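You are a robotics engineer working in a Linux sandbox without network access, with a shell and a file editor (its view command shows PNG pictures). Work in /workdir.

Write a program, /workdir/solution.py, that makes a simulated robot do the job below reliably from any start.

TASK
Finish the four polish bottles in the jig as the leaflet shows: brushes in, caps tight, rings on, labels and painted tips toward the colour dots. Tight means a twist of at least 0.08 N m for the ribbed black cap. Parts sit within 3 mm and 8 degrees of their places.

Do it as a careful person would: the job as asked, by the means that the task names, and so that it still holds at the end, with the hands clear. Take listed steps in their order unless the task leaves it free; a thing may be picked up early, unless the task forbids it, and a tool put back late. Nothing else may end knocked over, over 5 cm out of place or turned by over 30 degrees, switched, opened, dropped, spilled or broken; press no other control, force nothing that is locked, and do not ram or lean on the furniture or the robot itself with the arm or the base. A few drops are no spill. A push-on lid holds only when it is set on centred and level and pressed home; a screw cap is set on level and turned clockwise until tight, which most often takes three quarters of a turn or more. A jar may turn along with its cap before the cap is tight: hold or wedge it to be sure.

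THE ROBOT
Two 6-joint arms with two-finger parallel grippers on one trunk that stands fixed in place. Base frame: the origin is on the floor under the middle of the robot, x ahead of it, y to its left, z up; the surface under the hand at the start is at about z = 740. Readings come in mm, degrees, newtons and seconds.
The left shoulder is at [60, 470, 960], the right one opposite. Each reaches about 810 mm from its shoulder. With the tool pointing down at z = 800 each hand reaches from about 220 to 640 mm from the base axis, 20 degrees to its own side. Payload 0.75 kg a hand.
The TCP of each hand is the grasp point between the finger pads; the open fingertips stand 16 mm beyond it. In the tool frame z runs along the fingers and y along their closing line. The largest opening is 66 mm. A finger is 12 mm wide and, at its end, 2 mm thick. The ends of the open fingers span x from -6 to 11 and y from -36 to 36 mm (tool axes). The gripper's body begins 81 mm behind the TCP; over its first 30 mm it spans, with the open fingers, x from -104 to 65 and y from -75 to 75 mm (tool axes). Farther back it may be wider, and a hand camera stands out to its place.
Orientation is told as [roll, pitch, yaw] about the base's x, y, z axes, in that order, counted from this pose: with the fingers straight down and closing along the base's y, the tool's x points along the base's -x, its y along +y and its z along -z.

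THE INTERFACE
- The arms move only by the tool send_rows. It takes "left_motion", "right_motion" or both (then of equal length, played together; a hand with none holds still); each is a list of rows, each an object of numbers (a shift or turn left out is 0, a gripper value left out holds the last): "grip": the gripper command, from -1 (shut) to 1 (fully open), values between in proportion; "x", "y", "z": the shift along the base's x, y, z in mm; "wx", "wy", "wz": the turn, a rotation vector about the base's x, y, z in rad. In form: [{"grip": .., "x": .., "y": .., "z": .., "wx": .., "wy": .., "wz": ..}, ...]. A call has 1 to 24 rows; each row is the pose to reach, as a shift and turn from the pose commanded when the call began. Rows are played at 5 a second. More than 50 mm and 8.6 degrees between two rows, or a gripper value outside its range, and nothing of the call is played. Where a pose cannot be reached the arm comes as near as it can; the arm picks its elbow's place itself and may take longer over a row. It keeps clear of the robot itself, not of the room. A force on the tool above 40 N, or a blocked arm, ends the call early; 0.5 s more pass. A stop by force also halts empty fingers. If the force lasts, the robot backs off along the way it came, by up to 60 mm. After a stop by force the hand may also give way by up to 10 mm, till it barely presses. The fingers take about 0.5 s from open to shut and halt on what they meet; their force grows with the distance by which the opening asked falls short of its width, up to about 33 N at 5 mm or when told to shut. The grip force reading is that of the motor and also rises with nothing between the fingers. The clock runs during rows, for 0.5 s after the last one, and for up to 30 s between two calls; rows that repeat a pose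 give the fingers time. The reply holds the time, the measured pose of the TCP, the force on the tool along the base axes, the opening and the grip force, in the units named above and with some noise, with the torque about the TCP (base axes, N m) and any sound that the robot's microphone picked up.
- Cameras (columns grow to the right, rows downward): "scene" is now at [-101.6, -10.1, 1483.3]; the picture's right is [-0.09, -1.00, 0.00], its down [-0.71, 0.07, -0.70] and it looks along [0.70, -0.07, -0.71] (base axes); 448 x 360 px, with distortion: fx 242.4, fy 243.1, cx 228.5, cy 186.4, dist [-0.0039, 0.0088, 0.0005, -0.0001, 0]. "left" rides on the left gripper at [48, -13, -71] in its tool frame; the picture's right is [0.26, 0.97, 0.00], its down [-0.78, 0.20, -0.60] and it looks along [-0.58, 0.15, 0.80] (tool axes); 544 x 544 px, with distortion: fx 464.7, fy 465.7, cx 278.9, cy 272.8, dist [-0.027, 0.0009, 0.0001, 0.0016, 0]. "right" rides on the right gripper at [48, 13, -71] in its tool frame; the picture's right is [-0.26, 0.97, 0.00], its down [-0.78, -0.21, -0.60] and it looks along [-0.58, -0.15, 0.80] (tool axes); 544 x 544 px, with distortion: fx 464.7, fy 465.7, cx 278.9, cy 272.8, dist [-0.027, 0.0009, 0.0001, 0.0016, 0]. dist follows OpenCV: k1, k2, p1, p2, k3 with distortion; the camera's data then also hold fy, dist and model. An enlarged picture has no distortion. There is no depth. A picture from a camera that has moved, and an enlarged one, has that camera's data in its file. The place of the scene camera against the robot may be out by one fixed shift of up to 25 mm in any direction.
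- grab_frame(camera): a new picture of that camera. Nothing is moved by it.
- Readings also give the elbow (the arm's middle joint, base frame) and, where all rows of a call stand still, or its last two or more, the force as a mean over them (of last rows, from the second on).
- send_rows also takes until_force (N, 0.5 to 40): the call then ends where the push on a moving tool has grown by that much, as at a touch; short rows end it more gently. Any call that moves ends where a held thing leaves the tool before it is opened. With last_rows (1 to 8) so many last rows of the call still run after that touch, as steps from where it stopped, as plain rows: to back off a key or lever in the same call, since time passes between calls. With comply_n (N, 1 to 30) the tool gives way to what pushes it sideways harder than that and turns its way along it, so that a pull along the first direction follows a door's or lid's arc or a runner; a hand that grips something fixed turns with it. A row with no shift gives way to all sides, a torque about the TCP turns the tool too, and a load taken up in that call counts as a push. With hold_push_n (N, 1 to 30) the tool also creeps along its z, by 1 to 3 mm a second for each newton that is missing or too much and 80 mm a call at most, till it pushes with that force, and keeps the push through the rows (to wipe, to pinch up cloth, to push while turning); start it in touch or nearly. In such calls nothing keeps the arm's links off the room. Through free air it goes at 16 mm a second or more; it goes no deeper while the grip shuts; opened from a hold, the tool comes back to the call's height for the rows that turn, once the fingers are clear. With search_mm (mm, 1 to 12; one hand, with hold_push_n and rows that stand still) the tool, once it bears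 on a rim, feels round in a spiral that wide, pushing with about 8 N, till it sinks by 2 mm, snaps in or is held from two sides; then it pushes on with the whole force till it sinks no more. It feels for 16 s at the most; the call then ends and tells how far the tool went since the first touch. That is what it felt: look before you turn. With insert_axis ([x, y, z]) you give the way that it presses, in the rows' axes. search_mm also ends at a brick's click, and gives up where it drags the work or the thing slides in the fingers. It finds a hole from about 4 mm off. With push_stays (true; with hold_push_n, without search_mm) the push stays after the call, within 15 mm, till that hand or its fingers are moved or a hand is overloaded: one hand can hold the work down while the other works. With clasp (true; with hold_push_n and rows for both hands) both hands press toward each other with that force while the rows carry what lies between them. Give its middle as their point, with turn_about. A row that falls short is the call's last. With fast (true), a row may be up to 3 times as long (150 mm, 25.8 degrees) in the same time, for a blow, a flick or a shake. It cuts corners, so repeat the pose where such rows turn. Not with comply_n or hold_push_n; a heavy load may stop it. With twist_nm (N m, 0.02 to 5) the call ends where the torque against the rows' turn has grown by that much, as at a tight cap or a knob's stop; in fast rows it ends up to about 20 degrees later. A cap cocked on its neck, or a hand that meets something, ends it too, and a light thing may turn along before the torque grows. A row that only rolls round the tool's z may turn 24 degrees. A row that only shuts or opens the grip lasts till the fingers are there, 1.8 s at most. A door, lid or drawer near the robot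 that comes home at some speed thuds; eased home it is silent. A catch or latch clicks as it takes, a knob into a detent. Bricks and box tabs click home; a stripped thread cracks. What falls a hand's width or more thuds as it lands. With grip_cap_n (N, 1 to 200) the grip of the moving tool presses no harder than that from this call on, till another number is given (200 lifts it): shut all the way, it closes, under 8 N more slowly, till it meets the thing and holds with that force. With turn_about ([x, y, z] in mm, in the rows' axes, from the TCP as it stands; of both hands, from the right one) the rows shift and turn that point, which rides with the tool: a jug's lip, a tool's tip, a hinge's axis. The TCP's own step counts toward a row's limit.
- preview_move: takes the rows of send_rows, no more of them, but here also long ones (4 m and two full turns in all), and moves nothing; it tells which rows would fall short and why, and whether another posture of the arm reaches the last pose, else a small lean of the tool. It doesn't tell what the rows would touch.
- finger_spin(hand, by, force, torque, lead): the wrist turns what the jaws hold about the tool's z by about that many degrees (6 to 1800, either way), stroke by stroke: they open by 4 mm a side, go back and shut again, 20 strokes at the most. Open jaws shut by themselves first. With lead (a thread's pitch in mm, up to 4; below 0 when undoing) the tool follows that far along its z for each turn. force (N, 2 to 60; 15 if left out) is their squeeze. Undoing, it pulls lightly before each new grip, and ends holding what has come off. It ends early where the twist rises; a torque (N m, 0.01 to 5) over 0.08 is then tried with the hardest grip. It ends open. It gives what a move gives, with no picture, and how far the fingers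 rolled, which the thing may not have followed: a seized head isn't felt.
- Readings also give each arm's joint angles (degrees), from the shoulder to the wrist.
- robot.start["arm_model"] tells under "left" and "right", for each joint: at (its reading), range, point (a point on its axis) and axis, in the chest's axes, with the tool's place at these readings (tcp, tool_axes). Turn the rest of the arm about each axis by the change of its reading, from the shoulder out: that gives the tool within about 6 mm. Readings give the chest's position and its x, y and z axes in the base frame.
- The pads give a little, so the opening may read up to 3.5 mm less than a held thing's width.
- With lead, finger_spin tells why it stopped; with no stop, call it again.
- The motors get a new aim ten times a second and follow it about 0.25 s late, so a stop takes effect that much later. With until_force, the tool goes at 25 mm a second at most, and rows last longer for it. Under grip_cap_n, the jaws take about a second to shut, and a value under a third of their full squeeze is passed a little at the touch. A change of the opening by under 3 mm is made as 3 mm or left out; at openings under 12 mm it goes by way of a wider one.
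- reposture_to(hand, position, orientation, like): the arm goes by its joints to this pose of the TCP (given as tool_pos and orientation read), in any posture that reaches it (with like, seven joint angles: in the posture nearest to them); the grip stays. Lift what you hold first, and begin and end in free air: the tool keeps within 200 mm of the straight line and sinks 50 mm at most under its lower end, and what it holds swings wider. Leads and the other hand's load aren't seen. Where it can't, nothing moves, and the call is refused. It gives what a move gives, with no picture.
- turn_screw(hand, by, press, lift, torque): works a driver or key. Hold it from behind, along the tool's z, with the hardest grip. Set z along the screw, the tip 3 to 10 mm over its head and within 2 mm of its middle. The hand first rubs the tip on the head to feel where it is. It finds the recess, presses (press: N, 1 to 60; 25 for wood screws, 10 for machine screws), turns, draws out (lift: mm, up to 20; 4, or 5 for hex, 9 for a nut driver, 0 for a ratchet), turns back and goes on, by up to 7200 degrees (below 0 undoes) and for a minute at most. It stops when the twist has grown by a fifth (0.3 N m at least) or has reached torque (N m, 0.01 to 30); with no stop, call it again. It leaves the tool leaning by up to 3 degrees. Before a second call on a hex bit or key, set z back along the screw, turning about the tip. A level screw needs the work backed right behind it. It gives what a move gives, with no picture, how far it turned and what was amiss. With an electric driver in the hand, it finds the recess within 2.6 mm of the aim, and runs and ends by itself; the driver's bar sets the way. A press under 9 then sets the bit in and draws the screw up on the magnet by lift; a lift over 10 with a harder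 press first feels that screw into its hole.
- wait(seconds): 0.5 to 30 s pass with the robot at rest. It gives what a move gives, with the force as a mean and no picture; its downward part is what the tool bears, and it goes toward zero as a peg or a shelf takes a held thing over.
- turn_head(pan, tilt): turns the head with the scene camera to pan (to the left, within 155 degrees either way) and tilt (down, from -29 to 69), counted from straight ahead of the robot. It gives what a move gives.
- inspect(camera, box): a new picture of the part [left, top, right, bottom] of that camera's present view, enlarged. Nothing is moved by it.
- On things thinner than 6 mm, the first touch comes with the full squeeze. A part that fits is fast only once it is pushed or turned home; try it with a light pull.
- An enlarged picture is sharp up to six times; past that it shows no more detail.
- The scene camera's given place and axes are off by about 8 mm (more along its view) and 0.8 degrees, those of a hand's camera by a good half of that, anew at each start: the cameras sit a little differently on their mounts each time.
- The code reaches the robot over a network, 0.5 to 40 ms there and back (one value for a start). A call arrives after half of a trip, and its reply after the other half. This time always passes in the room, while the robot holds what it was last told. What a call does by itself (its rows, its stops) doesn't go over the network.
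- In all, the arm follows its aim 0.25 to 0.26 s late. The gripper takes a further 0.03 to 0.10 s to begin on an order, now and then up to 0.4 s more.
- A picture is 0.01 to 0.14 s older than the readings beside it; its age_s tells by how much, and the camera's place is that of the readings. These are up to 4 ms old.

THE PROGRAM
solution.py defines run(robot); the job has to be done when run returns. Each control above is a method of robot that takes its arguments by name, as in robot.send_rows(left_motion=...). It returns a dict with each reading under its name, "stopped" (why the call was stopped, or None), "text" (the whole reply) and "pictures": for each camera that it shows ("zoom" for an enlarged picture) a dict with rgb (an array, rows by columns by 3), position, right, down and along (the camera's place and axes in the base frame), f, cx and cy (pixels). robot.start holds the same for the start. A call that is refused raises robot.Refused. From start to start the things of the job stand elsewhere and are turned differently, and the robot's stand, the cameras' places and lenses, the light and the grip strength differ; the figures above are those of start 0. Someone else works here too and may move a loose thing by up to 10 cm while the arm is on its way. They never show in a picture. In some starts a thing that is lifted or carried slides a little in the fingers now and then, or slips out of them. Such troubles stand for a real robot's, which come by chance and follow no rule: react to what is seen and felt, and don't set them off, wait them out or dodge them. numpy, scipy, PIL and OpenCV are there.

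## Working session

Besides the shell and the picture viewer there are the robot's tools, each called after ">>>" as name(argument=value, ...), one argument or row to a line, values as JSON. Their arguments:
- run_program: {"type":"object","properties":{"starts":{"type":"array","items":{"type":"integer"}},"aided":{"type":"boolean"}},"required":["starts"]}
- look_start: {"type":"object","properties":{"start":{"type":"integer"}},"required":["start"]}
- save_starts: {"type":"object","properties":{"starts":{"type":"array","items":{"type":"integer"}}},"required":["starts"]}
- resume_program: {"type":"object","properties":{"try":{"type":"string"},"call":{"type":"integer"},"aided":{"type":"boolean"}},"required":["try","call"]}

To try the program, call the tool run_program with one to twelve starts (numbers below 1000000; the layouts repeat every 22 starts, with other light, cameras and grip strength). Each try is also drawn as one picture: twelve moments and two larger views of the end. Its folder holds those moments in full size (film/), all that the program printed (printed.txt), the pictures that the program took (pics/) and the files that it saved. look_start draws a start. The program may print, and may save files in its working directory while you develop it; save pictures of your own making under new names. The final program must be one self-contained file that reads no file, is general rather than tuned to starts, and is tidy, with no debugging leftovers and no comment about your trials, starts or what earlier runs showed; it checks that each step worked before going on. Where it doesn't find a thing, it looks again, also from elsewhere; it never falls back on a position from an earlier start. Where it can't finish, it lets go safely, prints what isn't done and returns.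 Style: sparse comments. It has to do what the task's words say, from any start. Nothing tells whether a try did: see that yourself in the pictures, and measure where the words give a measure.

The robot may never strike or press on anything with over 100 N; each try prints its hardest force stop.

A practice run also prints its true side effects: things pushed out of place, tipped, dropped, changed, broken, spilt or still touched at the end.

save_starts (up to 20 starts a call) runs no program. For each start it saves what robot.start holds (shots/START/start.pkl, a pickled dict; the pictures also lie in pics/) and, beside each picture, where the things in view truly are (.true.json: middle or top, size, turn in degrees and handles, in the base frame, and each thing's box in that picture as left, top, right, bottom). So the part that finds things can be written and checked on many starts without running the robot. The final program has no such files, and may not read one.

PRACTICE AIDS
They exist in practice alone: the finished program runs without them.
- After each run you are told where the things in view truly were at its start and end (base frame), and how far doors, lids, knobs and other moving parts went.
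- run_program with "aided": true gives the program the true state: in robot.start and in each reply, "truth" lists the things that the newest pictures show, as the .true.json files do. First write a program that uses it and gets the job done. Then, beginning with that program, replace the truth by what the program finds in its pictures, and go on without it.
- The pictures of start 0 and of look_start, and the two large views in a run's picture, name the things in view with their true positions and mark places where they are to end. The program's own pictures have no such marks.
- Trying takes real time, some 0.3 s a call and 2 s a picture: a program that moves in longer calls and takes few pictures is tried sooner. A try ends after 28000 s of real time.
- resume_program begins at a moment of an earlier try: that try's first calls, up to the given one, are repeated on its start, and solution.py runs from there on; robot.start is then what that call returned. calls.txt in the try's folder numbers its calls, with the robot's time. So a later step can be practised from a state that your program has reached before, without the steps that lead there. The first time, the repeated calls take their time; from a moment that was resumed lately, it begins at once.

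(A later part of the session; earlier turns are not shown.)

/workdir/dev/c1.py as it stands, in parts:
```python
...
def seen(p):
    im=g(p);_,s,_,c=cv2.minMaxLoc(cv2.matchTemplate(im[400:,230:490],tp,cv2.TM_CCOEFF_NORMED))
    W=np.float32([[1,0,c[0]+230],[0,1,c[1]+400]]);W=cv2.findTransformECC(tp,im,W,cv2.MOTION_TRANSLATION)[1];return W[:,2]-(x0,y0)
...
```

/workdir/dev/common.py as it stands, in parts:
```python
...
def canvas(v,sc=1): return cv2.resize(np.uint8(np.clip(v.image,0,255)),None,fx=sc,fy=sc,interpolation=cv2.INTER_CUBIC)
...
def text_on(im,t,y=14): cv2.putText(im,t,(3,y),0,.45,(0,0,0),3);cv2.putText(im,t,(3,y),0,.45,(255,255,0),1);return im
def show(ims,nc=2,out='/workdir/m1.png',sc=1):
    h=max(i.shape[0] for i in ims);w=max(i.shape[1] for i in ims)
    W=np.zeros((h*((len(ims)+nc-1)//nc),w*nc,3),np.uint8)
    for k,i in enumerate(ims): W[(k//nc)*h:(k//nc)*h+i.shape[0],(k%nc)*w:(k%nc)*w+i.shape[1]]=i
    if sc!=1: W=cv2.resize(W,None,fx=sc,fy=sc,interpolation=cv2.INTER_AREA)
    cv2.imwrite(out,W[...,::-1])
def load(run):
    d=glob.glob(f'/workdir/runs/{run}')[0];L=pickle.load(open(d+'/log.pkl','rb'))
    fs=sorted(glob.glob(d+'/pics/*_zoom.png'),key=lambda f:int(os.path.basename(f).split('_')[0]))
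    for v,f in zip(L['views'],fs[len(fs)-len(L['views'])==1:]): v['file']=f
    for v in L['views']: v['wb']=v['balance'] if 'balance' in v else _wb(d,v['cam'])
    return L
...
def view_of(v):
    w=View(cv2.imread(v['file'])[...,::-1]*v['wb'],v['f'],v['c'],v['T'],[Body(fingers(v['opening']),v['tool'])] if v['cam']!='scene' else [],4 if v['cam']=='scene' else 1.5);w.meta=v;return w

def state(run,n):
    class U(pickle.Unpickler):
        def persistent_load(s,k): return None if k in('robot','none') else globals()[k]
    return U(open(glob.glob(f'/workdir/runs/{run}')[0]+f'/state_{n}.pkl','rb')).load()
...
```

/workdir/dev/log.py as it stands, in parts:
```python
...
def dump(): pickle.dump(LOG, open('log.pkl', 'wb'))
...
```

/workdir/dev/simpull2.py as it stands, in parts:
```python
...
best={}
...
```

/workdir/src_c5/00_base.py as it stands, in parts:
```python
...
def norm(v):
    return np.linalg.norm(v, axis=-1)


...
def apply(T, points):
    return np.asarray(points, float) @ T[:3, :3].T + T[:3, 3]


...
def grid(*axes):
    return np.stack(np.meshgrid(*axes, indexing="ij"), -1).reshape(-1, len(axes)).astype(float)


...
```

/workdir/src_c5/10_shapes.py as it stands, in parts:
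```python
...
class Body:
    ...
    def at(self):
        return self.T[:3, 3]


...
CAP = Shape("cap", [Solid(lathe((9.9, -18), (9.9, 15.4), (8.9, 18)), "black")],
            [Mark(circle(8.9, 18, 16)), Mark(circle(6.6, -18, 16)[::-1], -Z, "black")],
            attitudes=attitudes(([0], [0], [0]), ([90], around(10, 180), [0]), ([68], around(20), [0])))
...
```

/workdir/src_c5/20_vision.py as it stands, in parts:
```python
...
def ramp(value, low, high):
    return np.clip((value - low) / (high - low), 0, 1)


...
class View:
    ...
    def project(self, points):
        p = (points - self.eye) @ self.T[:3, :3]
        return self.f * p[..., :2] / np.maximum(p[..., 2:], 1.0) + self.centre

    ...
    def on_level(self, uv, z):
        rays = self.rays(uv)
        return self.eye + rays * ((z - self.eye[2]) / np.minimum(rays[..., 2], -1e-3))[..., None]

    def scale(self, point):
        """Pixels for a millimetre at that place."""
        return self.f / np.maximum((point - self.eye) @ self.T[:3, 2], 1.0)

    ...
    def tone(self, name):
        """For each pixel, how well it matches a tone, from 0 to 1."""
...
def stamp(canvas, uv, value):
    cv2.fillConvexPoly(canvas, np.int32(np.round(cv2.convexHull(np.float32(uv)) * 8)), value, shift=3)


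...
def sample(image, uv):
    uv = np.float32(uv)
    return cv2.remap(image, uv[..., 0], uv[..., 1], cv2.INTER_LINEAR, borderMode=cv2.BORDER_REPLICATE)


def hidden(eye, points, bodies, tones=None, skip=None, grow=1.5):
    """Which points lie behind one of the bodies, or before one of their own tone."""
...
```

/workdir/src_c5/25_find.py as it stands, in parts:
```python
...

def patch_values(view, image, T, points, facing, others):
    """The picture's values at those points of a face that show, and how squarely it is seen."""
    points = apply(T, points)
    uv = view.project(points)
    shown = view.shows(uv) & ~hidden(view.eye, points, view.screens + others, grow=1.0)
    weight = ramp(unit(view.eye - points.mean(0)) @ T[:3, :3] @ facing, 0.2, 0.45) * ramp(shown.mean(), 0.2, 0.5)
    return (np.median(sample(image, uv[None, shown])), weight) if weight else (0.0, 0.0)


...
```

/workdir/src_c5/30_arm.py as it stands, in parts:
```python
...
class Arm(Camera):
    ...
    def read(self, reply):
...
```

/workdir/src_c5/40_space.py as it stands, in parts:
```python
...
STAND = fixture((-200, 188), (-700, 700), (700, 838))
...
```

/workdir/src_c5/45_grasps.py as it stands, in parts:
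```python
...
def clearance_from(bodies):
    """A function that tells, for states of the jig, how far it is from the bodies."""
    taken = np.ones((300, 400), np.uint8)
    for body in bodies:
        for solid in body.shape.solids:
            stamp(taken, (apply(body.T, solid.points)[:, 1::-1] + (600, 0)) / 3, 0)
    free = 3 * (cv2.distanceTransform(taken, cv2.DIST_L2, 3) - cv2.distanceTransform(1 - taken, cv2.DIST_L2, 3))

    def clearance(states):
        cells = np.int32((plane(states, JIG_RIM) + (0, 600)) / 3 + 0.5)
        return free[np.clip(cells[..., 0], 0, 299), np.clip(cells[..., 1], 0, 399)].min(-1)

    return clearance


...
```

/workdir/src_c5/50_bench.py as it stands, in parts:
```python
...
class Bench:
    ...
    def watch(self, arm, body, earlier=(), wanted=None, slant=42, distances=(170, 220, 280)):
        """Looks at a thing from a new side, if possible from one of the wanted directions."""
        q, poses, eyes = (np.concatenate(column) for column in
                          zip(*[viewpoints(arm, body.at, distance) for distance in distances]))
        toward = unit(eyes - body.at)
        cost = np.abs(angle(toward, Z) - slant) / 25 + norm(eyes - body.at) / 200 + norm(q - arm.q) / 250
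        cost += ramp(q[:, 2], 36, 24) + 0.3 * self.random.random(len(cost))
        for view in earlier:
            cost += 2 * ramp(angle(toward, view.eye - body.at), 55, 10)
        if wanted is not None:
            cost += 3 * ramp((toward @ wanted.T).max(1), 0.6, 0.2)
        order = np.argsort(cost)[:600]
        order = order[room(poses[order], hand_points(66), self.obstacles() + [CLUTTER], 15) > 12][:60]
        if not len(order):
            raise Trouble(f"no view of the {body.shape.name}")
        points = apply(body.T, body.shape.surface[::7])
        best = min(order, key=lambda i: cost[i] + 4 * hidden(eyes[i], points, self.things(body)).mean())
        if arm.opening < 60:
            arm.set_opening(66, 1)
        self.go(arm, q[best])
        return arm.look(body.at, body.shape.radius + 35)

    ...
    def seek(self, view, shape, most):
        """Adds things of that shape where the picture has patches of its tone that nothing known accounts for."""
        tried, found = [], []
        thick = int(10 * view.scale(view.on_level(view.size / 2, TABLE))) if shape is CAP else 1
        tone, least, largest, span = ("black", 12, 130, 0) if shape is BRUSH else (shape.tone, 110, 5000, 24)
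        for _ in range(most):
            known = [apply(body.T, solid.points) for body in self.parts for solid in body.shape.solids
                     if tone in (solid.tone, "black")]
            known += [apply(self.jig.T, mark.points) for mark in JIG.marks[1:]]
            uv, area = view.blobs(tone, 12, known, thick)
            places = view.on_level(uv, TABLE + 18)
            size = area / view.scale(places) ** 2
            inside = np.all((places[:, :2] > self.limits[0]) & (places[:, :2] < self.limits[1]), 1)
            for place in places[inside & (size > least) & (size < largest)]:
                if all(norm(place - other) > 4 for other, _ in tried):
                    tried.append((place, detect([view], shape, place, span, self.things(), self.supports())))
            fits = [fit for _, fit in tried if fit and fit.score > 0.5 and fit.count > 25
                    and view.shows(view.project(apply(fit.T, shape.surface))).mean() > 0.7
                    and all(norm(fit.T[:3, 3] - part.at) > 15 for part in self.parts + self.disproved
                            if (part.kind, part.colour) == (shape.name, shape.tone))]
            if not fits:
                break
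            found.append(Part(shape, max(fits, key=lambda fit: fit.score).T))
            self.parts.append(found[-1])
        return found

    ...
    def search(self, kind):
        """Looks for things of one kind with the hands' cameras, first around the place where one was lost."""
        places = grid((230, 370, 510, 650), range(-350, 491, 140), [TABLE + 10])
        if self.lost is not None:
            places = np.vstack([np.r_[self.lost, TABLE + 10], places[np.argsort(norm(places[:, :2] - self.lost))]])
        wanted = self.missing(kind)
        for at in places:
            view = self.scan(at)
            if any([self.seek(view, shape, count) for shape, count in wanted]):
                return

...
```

View /workdir/m1.png

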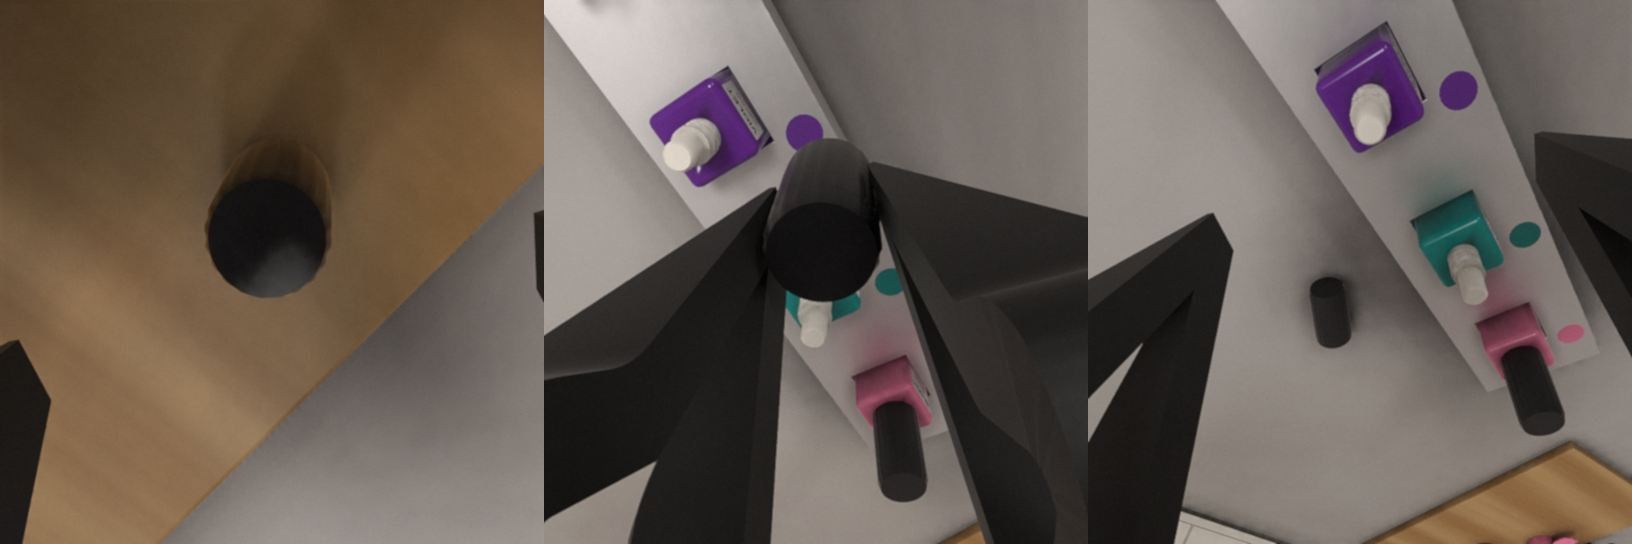

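```bash
cd /workdir; ls -d runs/0{47,48,57,60,61,66}_* | wc -l; grep -h TROUBLE runs/0{47,48,57,60,61,66}_*/log.txt | sed 's/^\[[^]]*\] //; s/, [0-9]\]/]/' | sort | uniq -c | sort -rn | head -40; grep -c "sight_stack FAILED" runs/0{57,60,61,66}_*/log.txt | grep -v ":0"; sed -n 1,200p src/10_shapes.py
```

```text
54
     20 TROUBLE advance ['ring'] the ring does not sit right
     19 TROUBLE advance ['cap'] the cap is not where it was seen
     14 TROUBLE g [] the ring does not sit right
     14 TROUBLE advance ['cap'] the cap has moved
      7 TROUBLE advance ['bottle'] the bottle does not go in
      6 TROUBLE advance ['cap'] no clear path
      4 TROUBLE return_jig [] the jig cannot be pushed to its place
      4 TROUBLE advance ['ring'] the ring has moved
      3 TROUBLE advance ['ring'] the ring is not where it was seen
      2 TROUBLE advance ['brush'] the brush is not where it was seen
      2 TROUBLE advance ['bottle'] the bottle is not where it was seen
      2 TROUBLE advance ['bottle'] the bottle has slipped out
      2 TROUBLE advance ['bottle'] the bottle does not sit right
      1 TROUBLE secure [] the cap is not where it was seen
      1 TROUBLE advance ['brush'] the right arm was stopped: stopped in row 17 (right hand): the force on the tool passed its limit at 40 N (the readings are from after the stop); the commanded pose is now the measured one
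      1 TROUBLE advance ['brush'] the right arm was stopped: stopped in row 16 (right hand): the force on the tool passed its limit at 40 N (the readings are from after the stop); the commanded pose is now the measured one
      1 TROUBLE advance ['bottle'] the fingers missed the bottle
      1 TROUBLE advance ['bottle'] the bottle has moved


# ------------------------------------------------------------------ shapes

def circle(r, z, n=32, centre=(0, 0)):
    a = np.arange(n) * 2 * np.pi / n
    return np.stack([centre[0] + r * np.cos(a), centre[1] + r * np.sin(a), np.full(n, float(z))], 1)


def lathe(*profile):
    return np.vstack([circle(r, z) for r, z in profile])


def block(xs, ys, zs, rounding=0.0):
    if not rounding:
        return grid(xs, ys, zs)
    lats = np.radians([0, 30, 60, 90])
    ball = np.vstack([circle(np.cos(a), np.sin(a), 16)[:5] for a in lats])
    sides = grid(*[(-1, 1)] * 3)
    cores = grid(xs, ys, zs) - rounding * sides
    return np.unique(np.round(cores[:, None] + rounding * ball * sides[:, None], 3).reshape(-1, 3), axis=0)


def skin(xs, ys, zs, step):
    points = grid(*[np.linspace(a, b, int((b - a) / step) + 2) for a, b in (xs, ys, zs)])
    return points[np.any((points == points.min(0)) | (points == points.max(0)), 1)]


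FACETS = unit(np.vstack([circle(1, 0, 16), circle(1, 1, 8), circle(1, -1, 8), Z, -Z]))


class Solid:
    """A convex piece: its corner points, its bounding planes and its tone. A rooted one has no underside."""

    def __init__(self, points, tone=None, traced=True, rooted=False):
        self.points, self.tone, self.traced = np.asarray(points, float), tone, traced
        own = ConvexHull(self.points).equations[:, :3] if len(points) <= 16 else np.zeros((0, 3))
        self.normals = np.unique(np.round(np.vstack([own, FACETS]), 4), axis=0)
        self.normals = self.normals[(self.normals[:, 2] > -0.1) | (not rooted)]
        self.extent = (self.points @ self.normals.T).max(0)
        self.centre = (self.points.min(0) + self.points.max(0)) / 2
        self.radius = norm(self.points - self.centre).max()

    def distance(self, points):
        return (points @ self.normals.T - self.extent).max(-1)

    def surface(self, step=5.0):
        """Points spread over its faces."""
        middle = self.points.mean(0)
        rays = skin(*zip(self.points.min(0), self.points.max(0)), step) - middle
        slope = np.maximum(rays @ self.normals.T, 1e-9)
        return middle + rays * ((self.extent - middle @ self.normals.T) / slope).min(1)[:, None]

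    def entry(self, origin, rays, grow=0.0):
        """How far along each ray it enters the solid; infinite if it misses."""
        slope = rays @ self.normals.T
        at = (self.extent + grow - origin @ self.normals.T) / np.where(np.abs(slope) < 1e-9, 1e-9, slope)
        enter = np.where(slope < 0, at, 0).max(-1)
        return np.where(enter < np.where(slope >= 0, at, np.inf).min(-1), enter, np.inf)


class Mark:
    """A closed line on a face, with the tone to its left; a bore's rim shows only through its window."""

    def __init__(self, points, facing=Z, tone=None, step=2.0, window=None):
        points = np.asarray(points, float)
        sides = np.roll(points, -1, 0) - points
        counts = np.maximum(1, np.round(norm(sides) / step)).astype(int)
        self.points = np.vstack([p + s * ((np.arange(n) + 0.5) / n)[:, None]
                                 for p, s, n in zip(points, sides, counts)])
        self.along = np.repeat(unit(sides), counts, 0)
        self.facing, self.tone, self.window = np.asarray(facing, float), tone, window


class Shape:
    """Solids and marks, with the attitudes in which the thing may be found."""

    def __init__(self, name, solids, marks=(), step=1.5, attitudes=()):
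        self.name, self.solids, self.marks, self.step = name, solids, list(marks), step
        self.attitudes, self.tone = attitudes, solids[0].tone
        self.points = np.vstack([s.points for s in solids])
        self.radius = norm(self.points).max()
        self.surface = np.vstack([solid.surface() for solid in solids]) if len(attitudes) else self.points


class Body:
    """A shape with its pose and the covariance of that pose."""

    def __init__(self, shape, T, cov=None):
        self.shape, self.T = shape, T
        self.cov = spread(5, 5, 5, 5, 5, 5) if cov is None else cov

    @property
    def at(self):
        return self.T[:3, 3]


def square(x, y, a, b, z):
    return [(x - a, y - b, z), (x + a, y - b, z), (x + a, y + b, z), (x - a, y + b, z)]


JIG_TOP = TABLE + 25
POCKET_DEPTH = 16.0
POCKETS = np.array([((i - 1.5) * 72, 3, 0) for i in range(4)])
BOTTLE_SEATS = POCKETS + Z * (24 - POCKET_DEPTH)
SEATS = {"bottle": 0.0, "brush": 11.4, "cap": 38.0, "ring": 17.0}
DOTS = POCKETS + (-18, -26, 0)
JIG = Shape("jig", [Solid(block((-150, 150), (-33, 33), (-25, 0)), traced=False, rooted=True)],
            [Mark(square(0, 0, 150, 33, 0), step=5)]
            + [Mark(square(x, y, 14.85, 14.85, 0), step=3.3) for x, y, _ in POCKETS]
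            + [Mark(circle(6.9, 0, 20, dot), tone=colour) for dot, colour in zip(DOTS, COLOURS)])


def attitudes(*groups):
    return np.array([turn(Z * azimuth) @ turn(Y * tilt) @ turn(Z * spin)
                     for tilts, azimuths, spins in groups for tilt, azimuth, spin in grid(tilts, azimuths, spins)])


def around(step, end=360):
    return np.arange(0, end, step)


BOTTLE_ATTITUDES = attitudes(([0], around(10, 90), [0]), ([90], around(12), [0]),
                             ([22, 48, 70], around(20), [0, 30, 60]))
RING_ATTITUDES = attitudes(([0, 180], around(15), [0]), ([25], around(60), around(20)),
                           ([90], around(20), [16, 164]))
LABEL = np.array([(-10, -14.2, -6.6), (10, -14.2, -6.6), (10, -14.2, 7.4), (-10, -14.2, 7.4)])


def bottle(colour, labelled=False):
    """The label is on its -y face."""
    solids = [Solid(block((-14, 14), (-14, 14), (-24, 12), 3), colour), Solid(lathe((6.2, 12.5), (6.2, 24)), "white")]
    marks = [Mark(circle(4.2, 24, 16))] + [Mark(LABEL, -Y, "white")] * labelled
    return Shape("bottle", solids, marks, attitudes=BOTTLE_ATTITUDES)


def ring(colour):
    """The painted tip points along -y."""
    edge = ((5.4, -14), (6.3, -16.5), (6.8, -20), (6.5, -29), (5.1, -32.4), (2.7, -35.2), (0.6, -36.6), (0, -14))
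    nail = [(side * x, y, 5.4 - 3.4 * (x / 6.8) ** 2) for x, y in edge for side in (-1, 1)]
    marks = [Mark(circle(10.9, z)[::-1], tone=colour, window=(10.9, -z)) for z in (-5, 5)]
    return Shape("ring", [Solid(lathe((14, -5), (14, 5)), colour), Solid(nail, colour)], marks,
                 attitudes=RING_ATTITUDES)


CAP = Shape("cap", [Solid(lathe((9.9, -18), (9.9, 15.4), (8.9, 18)), "black")],
            [Mark(circle(8.9, 18, 16)), Mark(circle(6.6, -18, 16)[::-1], -Z, "black")],
            attitudes=attitudes(([0], [0], [0]), ([90], around(10, 180), [0]), ([68], around(20), [0])))
BRUSH = Shape("brush", [Solid(lathe((4.5, 14.1), (4.5, 25), (3.75, 26)), "white"),
                        Solid(lathe((6, 12.6), (6, 14.1)), "white"),
                        Solid(lathe((3.7, 12.6), (3.7, 9.6), (1.5, 5.6)), "white"),
                        Solid(lathe((1.5, 5.6), (1.5, -14.4)), "white"),
                        Solid(lathe((1.5, -14.4), (2.4, -22.7), (1.5, -26)), "black")],
              step=1.0, attitudes=attitudes(([85], around(8), [0])))
BRISTLES = Z * -20.5
BOTTLE_BOARD = Shape("board", [Solid(block((-135, 135), (-75, 75), (-8, 0), 1), "wood", rooted=True)], step=6)
BRUSH_BOARD = Shape("board", [Solid(block((-135, 135), (-70, 70), (-8, 0), 1), "wood", rooted=True),
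                              Solid(block((-125, 125), (21, 51), (0, 42)), "wood", traced=False)],
                    [Mark(square(0, 36, 125, 15, 42), step=6)], step=6)
RACK_HOLES = np.array([(x, 36, 29.4) for x in (-99, -33, 33, 99)])


def finger(side, opening):
    h = opening / 2
    corners = np.vstack([grid((-1.6, 8.4), (h, h + 1.8), (16,)), grid((-28.6, 28), (h + 7.5,), (-60,)),
                         grid((-25, 23.6), (h + 35.3,), (-60,))])
    return corners * (1, side, 1)


def fingers(opening):
    return Shape("fingers", [Solid(finger(side, opening), "black") for side in (-1, 1)])


HAND_BODY = np.vstack([skin((-30, 30), (-78, 78), (-105, -78), 24), skin((40, 68), (-27, 27), (-100, -70), 24),
                       skin((-115, -30), (-27, 27), (-145, -100), 30), circle(42, -150, 8), circle(42, -210, 8),
                       grid(range(-108, -40, 13), range(-24, 25, 12), [-90])])


def finger_points(opening):
    points = []
    for side in (-1, 1):
        tip, root = finger(side, opening).reshape(2, 2, 2, 3)
        root = root.swapaxes(0, 1)
        for z in (16, 11, 6, 0, -7, -15, -24, -35, -48, -60):
            back, front = tip + (root - tip) * (16 - z) / 76
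            points += [back + (front - back) * k for k in np.linspace(0, 1, 4)]
    return np.vstack(points)
```

```bash
cd /workdir; for d in runs/0[3-6]*; do s=${d##*start}; if [ $((s%22)) = 4 ] && [ -f $d/log.txt ]; then echo "## $d"; grep -E "\] pull|locate bla|TROUBLE.*cap" $d/log.txt | tr -s ' ' | cut -c1-150; fi; done | tail -60
```

```text
[97 168s v27] pull right slot 3 to [ 313.97 -117.39]
[119 222s v36] locate bla-cap (548.7,-324.4,754.9) yaw 110 tilt 110.4 views 3 oriented True [([555.0, -324.0, 755.0], -59.0, 110)]
[628 1024s v92] locate bla-cap (393.4,-272.3,751.0) yaw -115 tilt 90.4 views 2 oriented True [([398.0, -272.0, 750.0], -23.0, 90)]
[815 1268s v100] locate bla-cap (488.3,-253.5,758.4) yaw -154 tilt 90.5 views 2 oriented True [([494.0, -252.0, 758.0], 85.0, 90)]
[996 1499s v108] locate bla-cap (667.9,-281.2,765.1) yaw 1 tilt 0.1 views 2 oriented True [([674.0, -280.0, 766.0], -90.0, 0)]
## runs/042_start114
[58 107s v20] pull right slot 3 to [288.39 51.62]
[73 130s v23] pull left slot 3 to [311.77 93.28]
[92 159s v26] pull right slot 0 to [365.73 -87.53]
[107 182s v29] pull left slot 3 to [314.46 120.3 ]
[127 227s v37] locate bla-cap (546.7,-327.7,754.1) yaw 101 tilt 111.2 views 2 oriented True [([555.0, -324.0, 755.0], -59.0, 110)]
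## runs/043_start114
[53 98s v20] pull right slot 3 to [ 275.7 -131.23]
[67 120s v23] pull right slot 0 to [476.04 -63.18]
[86 151s v26] pull right slot 0 to [402.01 76.35]
[100 172s v29] pull right slot 2 to [336.47 -55.06]
[117 210s v37] locate bla-cap (547.1,-328.3,755.1) yaw 72 tilt 109.7 views 2 oriented True [([555.0, -324.0, 755.0], -59.0, 110)]
[491 830s v90] locate bla-cap (393.0,-277.5,748.2) yaw -27 tilt 90.2 views 2 oriented True [([398.0, -272.0, 750.0], -23.0, 90)]
[830 1288s v102] locate bla-cap (485.8,-257.1,758.1) yaw 171 tilt 90.4 views 2 oriented True [([494.0, -252.0, 758.0], 85.0, 90)]
[1006 1520s v110] locate bla-cap (665.6,-286.6,764.7) yaw 6 tilt 0.3 views 2 oriented True []
## runs/043_start136
[54 95s v20] pull right slot 3 to [ 292.9 -167.29]
[74 126s v23] pull right slot 0 to [415.75 33.35]
[94 172s v32] locate bla-cap (547.8,-326.1,754.3) yaw 102 tilt 110.7 views 3 oriented True [([555.0, -324.0, 755.0], -59.0, 110)]
[448 757s v83] locate bla-cap (391.5,-273.1,750.5) yaw -127 tilt 90.3 views 2 oriented True [([398.0, -272.0, 750.0], -23.0, 90)]
[781 1201s v95] locate bla-cap (486.6,-256.4,756.9) yaw -99 tilt 90.2 views 2 oriented True [([494.0, -255.0, 758.0], 85.0, 90)]
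[802 1232s v98] TROUBLE advance ['cap', 2] the cap has moved
[810 1248s v102] locate bla-cap (667.4,-285.6,764.8) yaw -5 tilt 0.1 views 2 oriented True [([673.0, -283.0, 766.0], -90.0, 0)]
[972 1449s v108] locate bla-cap (355.4,-282.8,749.7) yaw 43 tilt 90.3 views 2 oriented True [([362.0, -280.0, 750.0], 36.0, 90)]
## runs/048_start158
[56 101s v21] pull right slot 3 to [ 294.05 -166.91]
[75 131s v24] pull right slot 0 to [415.69 32.34]
[91 156s v27] pull left slot 0 to [351.43 89.58]
[106 179s v30] pull right slot 3 to [ 306.77 -108.62]
[126 228s v38] locate bla-cap (548.7,-327.1,754.8) yaw 49 tilt 110.8 views 2 oriented True [([555.0, -324.0, 755.0], -59.0, 110)]
[712 1162s v101] locate bla-cap (391.2,-274.3,750.4) yaw 161 tilt 90.6 views 2 oriented True [([398.0, -272.0, 750.0], -23.0, 90)]
[889 1410s v109] locate bla-cap (488.7,-256.7,758.3) yaw 177 tilt 90.6 views 2 oriented True [([495.0, -253.0, 758.0], 85.0, 90)]
[1069 1648s v117] locate bla-cap (668.8,-286.4,764.8) yaw 4 tilt 0.3 views 2 oriented True []
## runs/066_start2204
[54 97s v20] pull right slot 2 to [ 361.95 -218.24]
[74 127s v23] pull right slot 0 to [354.67 -34.35]
[91 153s v26] pull left slot 0 to [396.23 80.47]
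[110 195s v34] TROUBLE secure [] the cap is not where it was seen
[486 819s v99] TROUBLE advance ['cap', 0] the cap is not where it was seen
[495 837s v103] TROUBLE advance ['cap', 0] the cap is not where it was seen
[503 856s v107] locate bla-cap (676.1,-290.3,765.1) yaw 7 tilt 0.3 views 2 oriented True []
[682 1074s v125] locate bla-cap (389.9,-273.9,750.2) yaw -31 tilt 90.5 views 2 oriented True [([398.0, -272.0, 750.0], -23.0, 90)]
[852 1296s v132] TROUBLE advance ['cap', 3] no clear path
[859 1307s v136] locate bla-cap (491.0,-289.0,757.1) yaw -170 tilt 90.3 views 2 oriented True [([499.0, -287.0, 758.0], 95.0, 90)]
[1026 1540s v143] TROUBLE advance ['cap', 3] no clear path
[1034 1551s v147] TROUBLE advance ['cap', 3] the cap is not where it was seen
[1078 1609s v174] TROUBLE advance ['cap', 3] the cap is not where it was seen
[1131 1690s v204] TROUBLE advance ['cap', 3] the cap is not where it was seen
[1185 1766s v236] TROUBLE advance ['cap', 3] the cap is not where it was seen
[1217 1808s v257] TROUBLE advance ['cap', 3] the cap is not where it was seen
[1310 1924s v314] TROUBLE advance ['cap', 3] no clear path
[1317 1933s v318] TROUBLE advance ['cap', 3] the cap is not where it was seen
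[1335 1943s v333] TROUBLE advance ['cap', 3] no clear path
[1340 1949s v336] TROUBLE advance ['cap', 3] no clear path
[1345 1955s v339] TROUBLE advance ['cap', 3] no clear path
```

```bash
cd /workdir; cat > dev/shadows.py <<'E'
exec(open('/workdir/dev/common.py').read())
rows=[];crops=[]
for d in sorted(glob.glob('runs/0[3456][0-9]_*')):
    if not os.path.exists(d+'/log.pkl'): continue
    try: L=load(os.path.basename(d))
    except Exception as e: continue
    for i,v in enumerate(L['views']):
        if v['tag']!='overlook' or not v.get('truth') or 'file' not in v: continue
        fits=[f for f in v.get('fits',[]) if f[0]=='cap' and f[3]>0.5 and len(f[1])>25]
        if not fits: continue
        w=view_of(v); w.tone('black'); val=w.smooth.max(2)
        caps=np.array([t['centre'] for t in v['truth'] if 'ribbed' in t['name']]).reshape(-1,3)
        for name,uv,g,score in fits:
            m=np.zeros(val.shape,np.uint8); stamp(m,uv,1); inner=cv2.erode(m,np.ones((3,3)))>0
            if inner.sum()<10: continue
            c=uv.mean(0); dist=norm(w.project(caps)-c).min()/w.scale(w.on_level(c,750)) if len(caps) else 999
            rows.append((d,i,dist,score,*np.percentile(val[inner],[30,50,70]),w.tone('black')[inner].mean()))
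            x,y=np.int32(np.clip(c,30,w.size-31)); crops.append(canvas(w)[y-30:y+30,x-30:x+30])
pickle.dump((rows,crops),open('/tmp/shadows.pkl','wb'))
A=np.array([r[2:] for r in rows]); t=A[:,0]<14
print(t.sum(),(~t).sum())
for k,n in enumerate('dist score p30 p50 p70 black'.split()):
    print(n,np.percentile(A[t,k],[0,1,5,50,95,99,100]),np.percentile(A[~t,k],[0,1,5,25,50,95,100]))
E
python3 dev/shadows.py
```

```text
447 169
dist [ 0.26  0.94  1.66  5.78 11.4  12.89 13.48] [ 14.19  15.04  17.12  52.13  83.49 482.43 826.14]
score [0.5  0.52 0.58 0.83 0.94 0.95 0.95] [0.5  0.51 0.53 0.75 0.9  0.95 0.96]
p30 [29.54 30.01 31.94 36.53 44.66 46.92 67.38] [24.64 29.24 31.79 34.23 35.85 66.36 82.46]
p50 [33.08 33.85 35.64 42.11 51.26 55.02 73.97] [28.94 33.41 35.13 37.59 41.54 75.1  84.46]
p70 [38.33 39.15 41.36 46.69 64.49 71.77 80.96] [37.33 38.9  40.87 42.52 45.28 86.39 97.76]
black [0.85 0.87 0.92 1.   1.   1.   1.  ] [0.53 0.54 0.71 0.99 1.   1.   1.  ]
```

```bash
cd /workdir; cat > /tmp/t.py <<'E'
exec(open('/workdir/dev/common.py').read())
rows,crops=pickle.load(open('/tmp/shadows.pkl','rb'))
o=np.argsort([-r[5] for r in rows])[:80]
ims=[]
for k in o:
    im=cv2.resize(crops[k],None,fx=2.4,fy=2.4); text_on(im,f'{rows[k][4]:.0f}/{rows[k][5]:.0f} s{rows[k][3]:.2f}'); ims.append(im)
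show(ims,10)
E
python3 /tmp/t.py
```

```text
(no output)
```

View /workdir/m1.png

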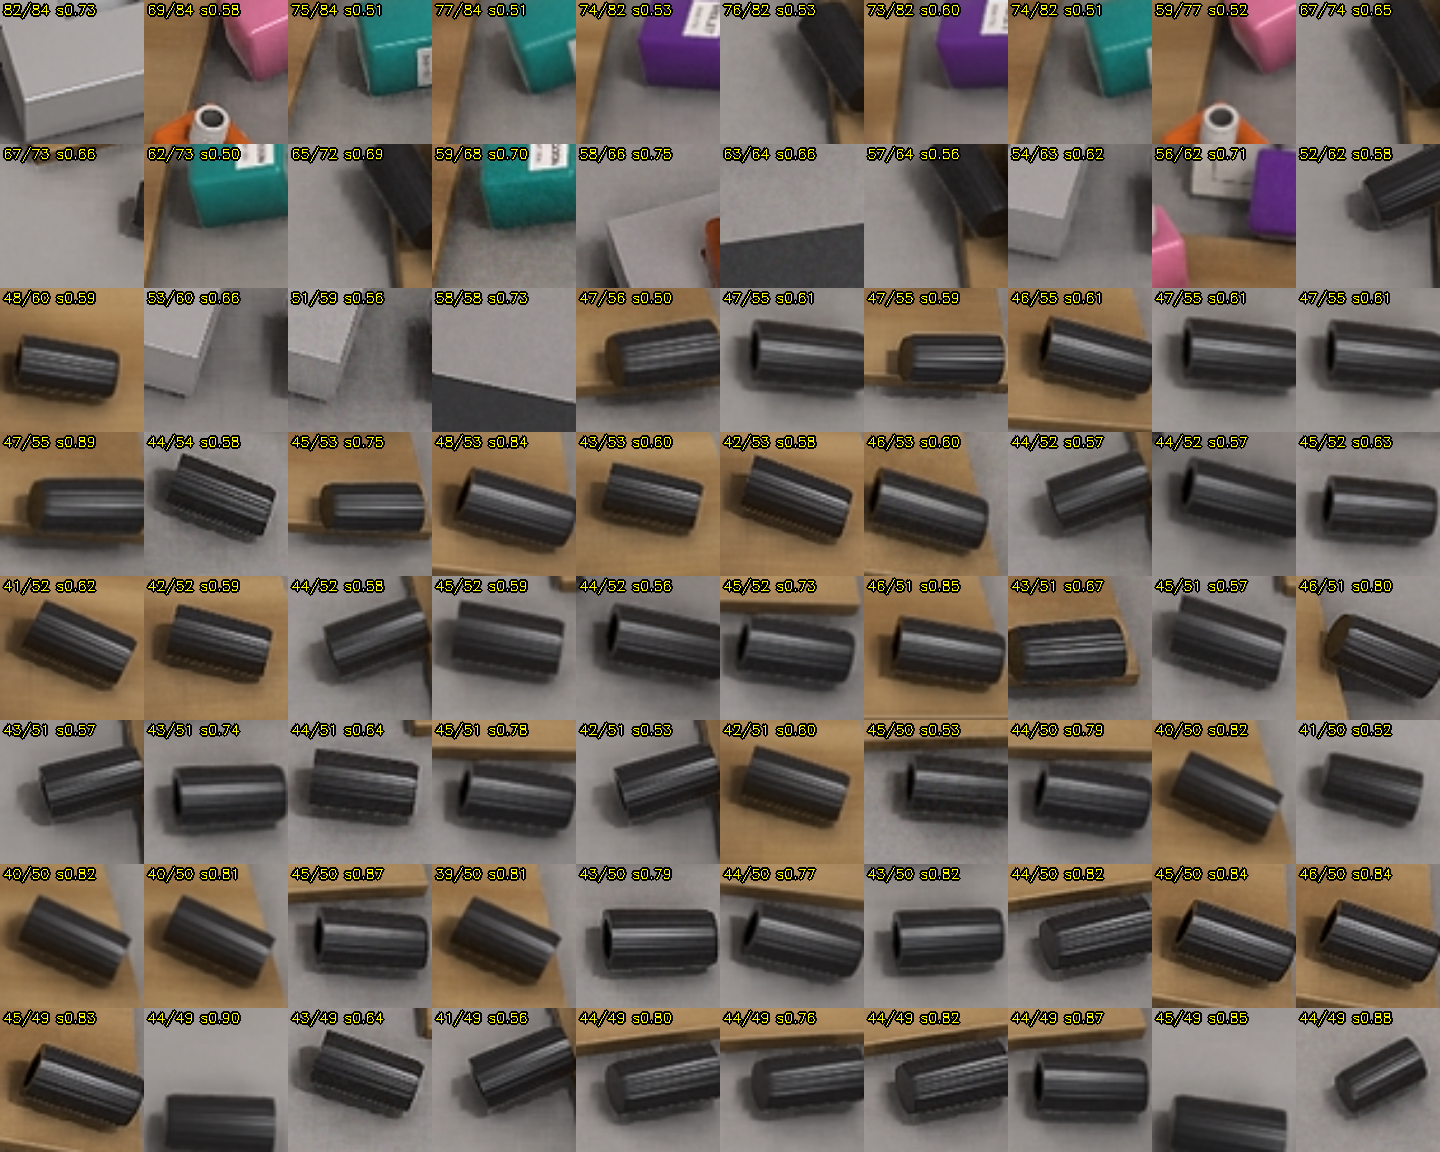

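```bash
cd /workdir; cat > /tmp/t.py <<'E'
exec(open('/workdir/dev/common.py').read())
rows=[]
for d in sorted(glob.glob('runs/0[456][0-9]_*')):
    if not os.path.exists(d+'/log.pkl'): continue
    try: L=load(os.path.basename(d))
    except Exception as e: continue
    for i,v in enumerate(L['views']):
        if v['tag']!='watch' or 'file' not in v: continue
        fits=[f for f in v.get('fits',[]) if f[0]=='cap' and f[3]>0.5 and len(f[1])>25]
        if not fits or len(fits)>6: continue
        w=view_of(v); w.tone('black'); val=w.smooth.max(2)
        for name,uv,g,score in fits:
            m=np.zeros(val.shape,np.uint8); stamp(m,uv,1); inner=cv2.erode(m,np.ones((3,3)))>0
            x,y=np.int32(uv.mean(0)); r=int(np.ptp(uv,axis=0).max()*.8)
            im=cv2.copyMakeBorder(canvas(w),r,r,r,r,0)[y:y+2*r,x:x+2*r]
            rows.append((np.percentile(val[inner],30),score,v['f'],cv2.resize(im,(140,140))))
print(len(rows),np.percentile([r[0] for r in rows],[0,5,50,90,95,99,100]))
rows.sort(key=lambda r:-r[0])
show([text_on(r[3],f'{r[0]:.0f} s{r[1]:.2f} {r[2]:.0f}') for r in rows[:70]],10)
E
python3 /tmp/t.py
```

```text
1417 [11.39 15.77 32.41 38.26 39.51 42.38 62.58]
```

View /workdir/m1.png

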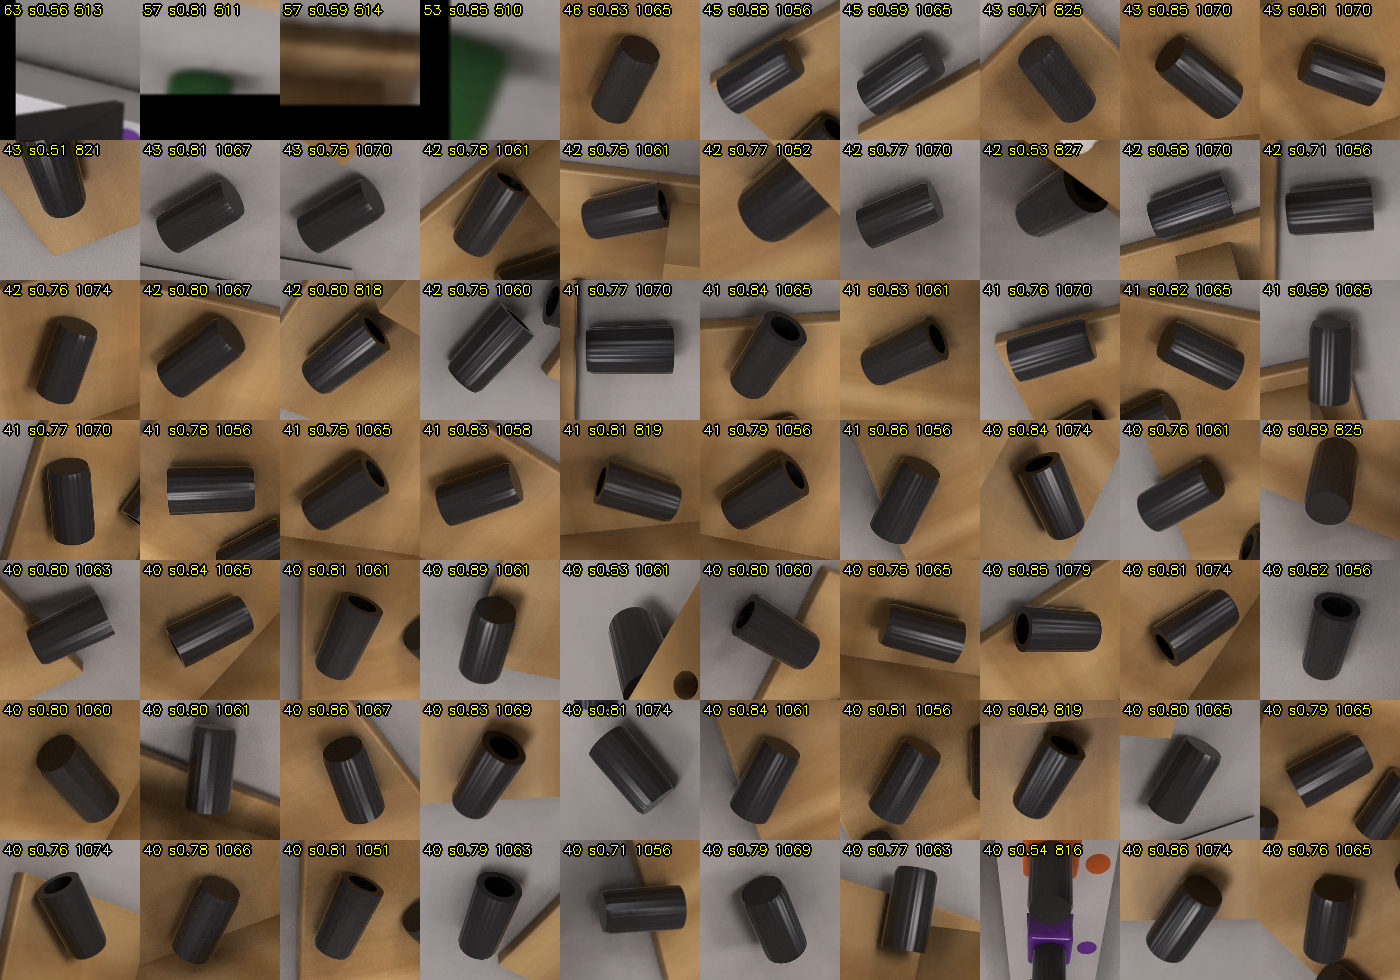

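```bash
cd /workdir; python3 - <<'E'
def rep(f,a,b):
    s=open(f).read(); assert s.count(a)==1,(f,a,s.count(a)); open(f,'w').write(s.replace(a,b))
rep('src/25_find.py','''def patch_values(view, image''','''def mere_shadow(view, fit):
    """Whether what has been taken for a cap is too light to be one."""
    values = sample(view.smooth.max(2), view.project(apply(fit.T, 0.7 * CAP.surface))[None])
    return fit.shape is CAP and np.percentile(values, 25) > 56


def patch_values(view, image''')
rep('src/50_bench.py','''if fit and fit.score > 0.5 and fit.count > 25
''','''if fit and fit.score > 0.5 and fit.count > 25 and not mere_shadow(view, fit)
''')
rep('src/50_bench.py','''        cost += ramp(q[:, 2], 36, 24) + 0.3 * self.random.random(len(cost))
''','''        cost += ramp(q[:, 2], 36, 24) + 0.3 * self.random.random(len(cost)) + 3 * hidden(body.at, eyes, [STAND])
''')
rep('src/50_bench.py','grid((230, 370, 510, 650)','grid((220, 370, 510, 650)')
rep('src/45_grasps.py','''        for solid in body.shape.solids:
            stamp(taken, (apply(body.T, solid.points)[:, 1::-1] + (600, 0)) / 3, 0)
''','''        growth = (2.5, 2.5, 1.8) if body.shape is CAP else 1  # a cap rolls far at the lightest touch
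        for solid in body.shape.solids:
            stamp(taken, (apply(body.T, solid.points * growth)[:, 1::-1] + (600, 0)) / 3, 0)
''')
E
cat > dev/resurvey.py <<'E'
exec(open('/workdir/dev/simpull2.py').read().split("if __name__")[0])
part,parts=map(int,sys.argv[1:3]); ms=mere_shadow
def mere_shadow(view,fit):
    r=ms(view,fit)
    if fit.shape is CAP: seen[tuple(np.int32(fit.T[:2,3]))]=(int(np.percentile(sample(view.smooth.max(2), view.project(apply(fit.T, 0.7 * CAP.surface))[None]),25)),round(fit.score,2))
    return r
for L in list(range(22))[part::parts]:
    for d,n in best.get(L,[])[-4:]:
        name=os.path.basename(d)
        try: B=state(name,n); Lg=load(name)
        except Exception as e: continue
        vs=[v for v in Lg['views'] if v['n']<=n and v['cam']=='scene' and any(f[0] in('cap','bottle','ring') for f in v.get('fits',[]))]
        old=[p for p in B.parts if p.kind=='cap']; B.parts=[p for p in B.parts if p.kind!='cap']; seen={}; B.disproved=[]
        for v in vs: B.seek(view_of(v),CAP,5)
        new=[p for p in B.parts if p.kind=='cap']
        print(L,name,len(old),len(new),'gone',[p.at[:2].round() for p in old if all(norm(p.at-q.at)>15 for q in new)],'added',[p.at[:2].round() for p in new if all(norm(p.at-q.at)>15 for q in old)],sorted(x[0] for x in seen.values()),flush=True)
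E
(timeout 560 python3 dev/resurvey.py 0 2 > /tmp/a0 2>&1 & timeout 560 python3 dev/resurvey.py 1 2 > /tmp/a1 2>&1; wait); cat /tmp/a0 /tmp/a1 | sort -V
```

```text
0 046_start132 4 2 gone [array([493., 572.]), array([ 450., -242.])] added [] [31, 40, 43]
0 048_start154 3 2 gone [array([ 447., -242.])] added [] [30, 41, 41]
0 060_start0 4 4 gone [] added [] [31, 33, 35, 43]
0 061_start2112 3 2 gone [array([ 447., -240.])] added [] [30, 36, 42]
1 042_start111 4 4 gone [] added [] [30, 30, 34, 34, 38]
1 046_start133 4 4 gone [] added [] [31, 34, 35, 42]
1 048_start155 4 4 gone [] added [] [28, 33, 34, 38]
1 066_start2201 4 4 gone [] added [] [31, 35, 35, 41]
2 042_start112 4 4 gone [] added [] [30, 30, 32, 34]
2 046_start134 4 4 gone [] added [] [29, 31, 33, 33]
2 048_start156 4 4 gone [] added [] [28, 31, 33, 33]
2 066_start2202 4 4 gone [] added [] [30, 31, 33, 34]
3 048_start157 4 4 gone [] added [] [34, 34, 36, 44]
3 057_start3 4 4 gone [] added [] [34, 35, 38, 44]
3 060_start3 4 4 gone [] added [] [33, 34, 38, 44]
3 061_start2115 4 4 gone [] added [] [32, 32, 35, 42]
4 043_start114 4 4 gone [] added [] [32, 34, 35, 35]
4 043_start136 4 4 gone [] added [] [31, 33, 34, 34]
4 048_start158 4 4 gone [] added [] [32, 33, 33, 35]
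4 066_start2204 4 4 gone [array([385., -48.])] added [array([ 389., -275.])] [32, 34, 34, 34, 53]
5 046_start137 4 4 gone [] added [] [33, 34, 37, 41]
5 046_start1017 4 4 gone [] added [] [32, 33, 37, 41]
5 048_start159 4 4 gone [] added [] [32, 32, 37, 39]
5 061_start2117 4 4 gone [] added [] [35, 35, 39, 42]
6 043_start116 4 4 gone [] added [] [31, 31, 32, 37]
6 046_start138 4 3 gone [array([ 523., -166.])] added [] [31, 32, 32, 40]
6 048_start160 4 4 gone [] added [] [33, 34, 34, 39]
6 066_start2206 4 4 gone [] added [] [32, 33, 33, 39]
7 043_start117 4 4 gone [] added [] [33, 37, 38, 41]
7 046_start1019 4 4 gone [] added [] [34, 39, 40, 45]
7 047_start139 4 4 gone [] added [] [36, 39, 40, 40, 41]
7 066_start2207 4 4 gone [] added [] [34, 39, 39, 44]
8 047_start140 4 4 gone [] added [] [27, 36, 40, 43]
8 057_start8 4 4 gone [] added [] [25, 35, 40, 42]
8 060_start8 4 4 gone [] added [] [25, 34, 39, 42]
8 061_start2120 4 4 gone [] added [] [25, 35, 39, 43]
9 037_start9 4 4 gone [] added [] [34, 38, 38, 40, 41]
9 043_start119 4 3 gone [array([641., 220.]), array([ 366., -341.])] added [array([ 368., -198.])] [33, 36, 38, 40, 68]
9 047_start141 4 4 gone [] added [] [34, 36, 37, 41]
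9 066_start2209 4 4 gone [array([645., 220.])] added [array([ 366., -341.])] [36, 38, 39, 43, 73]
10 043_start120 4 4 gone [] added [] [30, 32, 41, 43]
10 047_start142 4 4 gone [] added [] [28, 31, 37, 44]
10 048_start164 4 4 gone [] added [] [29, 32, 39, 47]
10 061_start2122 4 4 gone [] added [] [28, 32, 40, 43]
11 043_start121 4 4 gone [] added [] [33, 34, 41, 42]
11 047_start143 4 4 gone [] added [] [34, 36, 42, 43]
11 048_start165 4 4 gone [] added [] [33, 35, 41, 43]
11 066_start2211 4 4 gone [] added [] [35, 36, 42, 42]
12 041_start100 4 4 gone [] added [] [28, 32, 33, 34]
12 044_start122 4 3 gone [array([591., 210.])] added [] [30, 33, 34, 70]
12 047_start144 4 4 gone [array([589., 213.])] added [array([ 435., -310.])] [28, 31, 32, 33, 71]
12 066_start2212 4 4 gone [] added [] [30, 33, 34, 36]
13 044_start123 4 4 gone [] added [] [32, 33, 41, 41]
13 047_start145 4 4 gone [array([562., 227.])] added [array([ 512., -291.])] [30, 33, 40, 41, 62]
13 060_start13 4 5 gone [] added [array([ 511., -292.])] [27, 31, 39, 40, 53]
13 061_start2125 4 4 gone [] added [] [31, 34, 41, 42]
14 041_start102 4 4 gone [] added [] [32, 33, 37, 42]
14 044_start124 4 4 gone [array([574., 216.])] added [array([ 477., -330.])] [32, 33, 38, 41, 61]
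14 047_start146 4 4 gone [] added [] [34, 35, 43, 45]
14 066_start2214 4 4 gone [array([577., 213.])] added [array([ 476., -332.])] [29, 29, 33, 36, 59]
15 041_start103 4 4 gone [] added [] [37, 39, 42, 45]
15 044_start125 4 4 gone [] added [] [35, 37, 40, 44]
15 047_start147 4 4 gone [] added [] [35, 37, 39, 44]
15 066_start2215 4 4 gone [] added [] [36, 37, 41, 45]
16 051_start2018 4 4 gone [] added [] [32, 34, 35, 39]
16 057_start16 4 4 gone [] added [] [33, 35, 35, 45]
16 060_start16 4 4 gone [] added [] [33, 35, 35, 44]
16 061_start2128 4 4 gone [] added [] [33, 35, 36, 43]
17 041_start105 4 5 gone [] added [array([ 487., -181.])] [24, 32, 34, 34, 35, 35]
17 044_start127 4 4 gone [] added [] [33, 34, 35, 35, 36, 37]
17 047_start149 4 4 gone [] added [] [33, 34, 35, 35, 36]
17 066_start2217 4 4 gone [] added [] [31, 32, 33, 33, 34]
18 047_start150 4 4 gone [] added [] [32, 33, 38, 41]
18 057_start18 4 4 gone [] added [] [31, 33, 37, 40]
18 060_start18 4 4 gone [] added [] [31, 33, 37, 38]
18 061_start2130 4 4 gone [] added [] [32, 33, 38, 40]
19 041_start107 4 3 gone [array([ 467., -166.])] added [] [33, 35, 38, 43]
19 044_start129 4 4 gone [] added [] [23, 32, 34, 35]
19 048_start151 4 3 gone [array([ 467., -167.])] added [] [32, 34, 36, 42]
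19 066_start2219 4 3 gone [array([ 476., -168.])] added [] [30, 32, 36, 38]
20 040_start20 4 4 gone [] added [] [32, 32, 33, 33, 39]
20 042_start108 4 4 gone [] added [] [33, 34, 34, 41]
20 044_start130 4 4 gone [] added [] [32, 32, 33, 33, 35, 40]
20 048_start152 4 4 gone [] added [] [33, 33, 35, 42]
21 038_start21 4 4 gone [] added [] [32, 36, 40, 40]
21 042_start109 4 4 gone [] added [] [31, 35, 38, 39]
21 044_start131 4 4 gone [] added [] [30, 35, 37, 37]
21 048_start153 4 4 gone [] added [] [31, 36, 39, 39]
```

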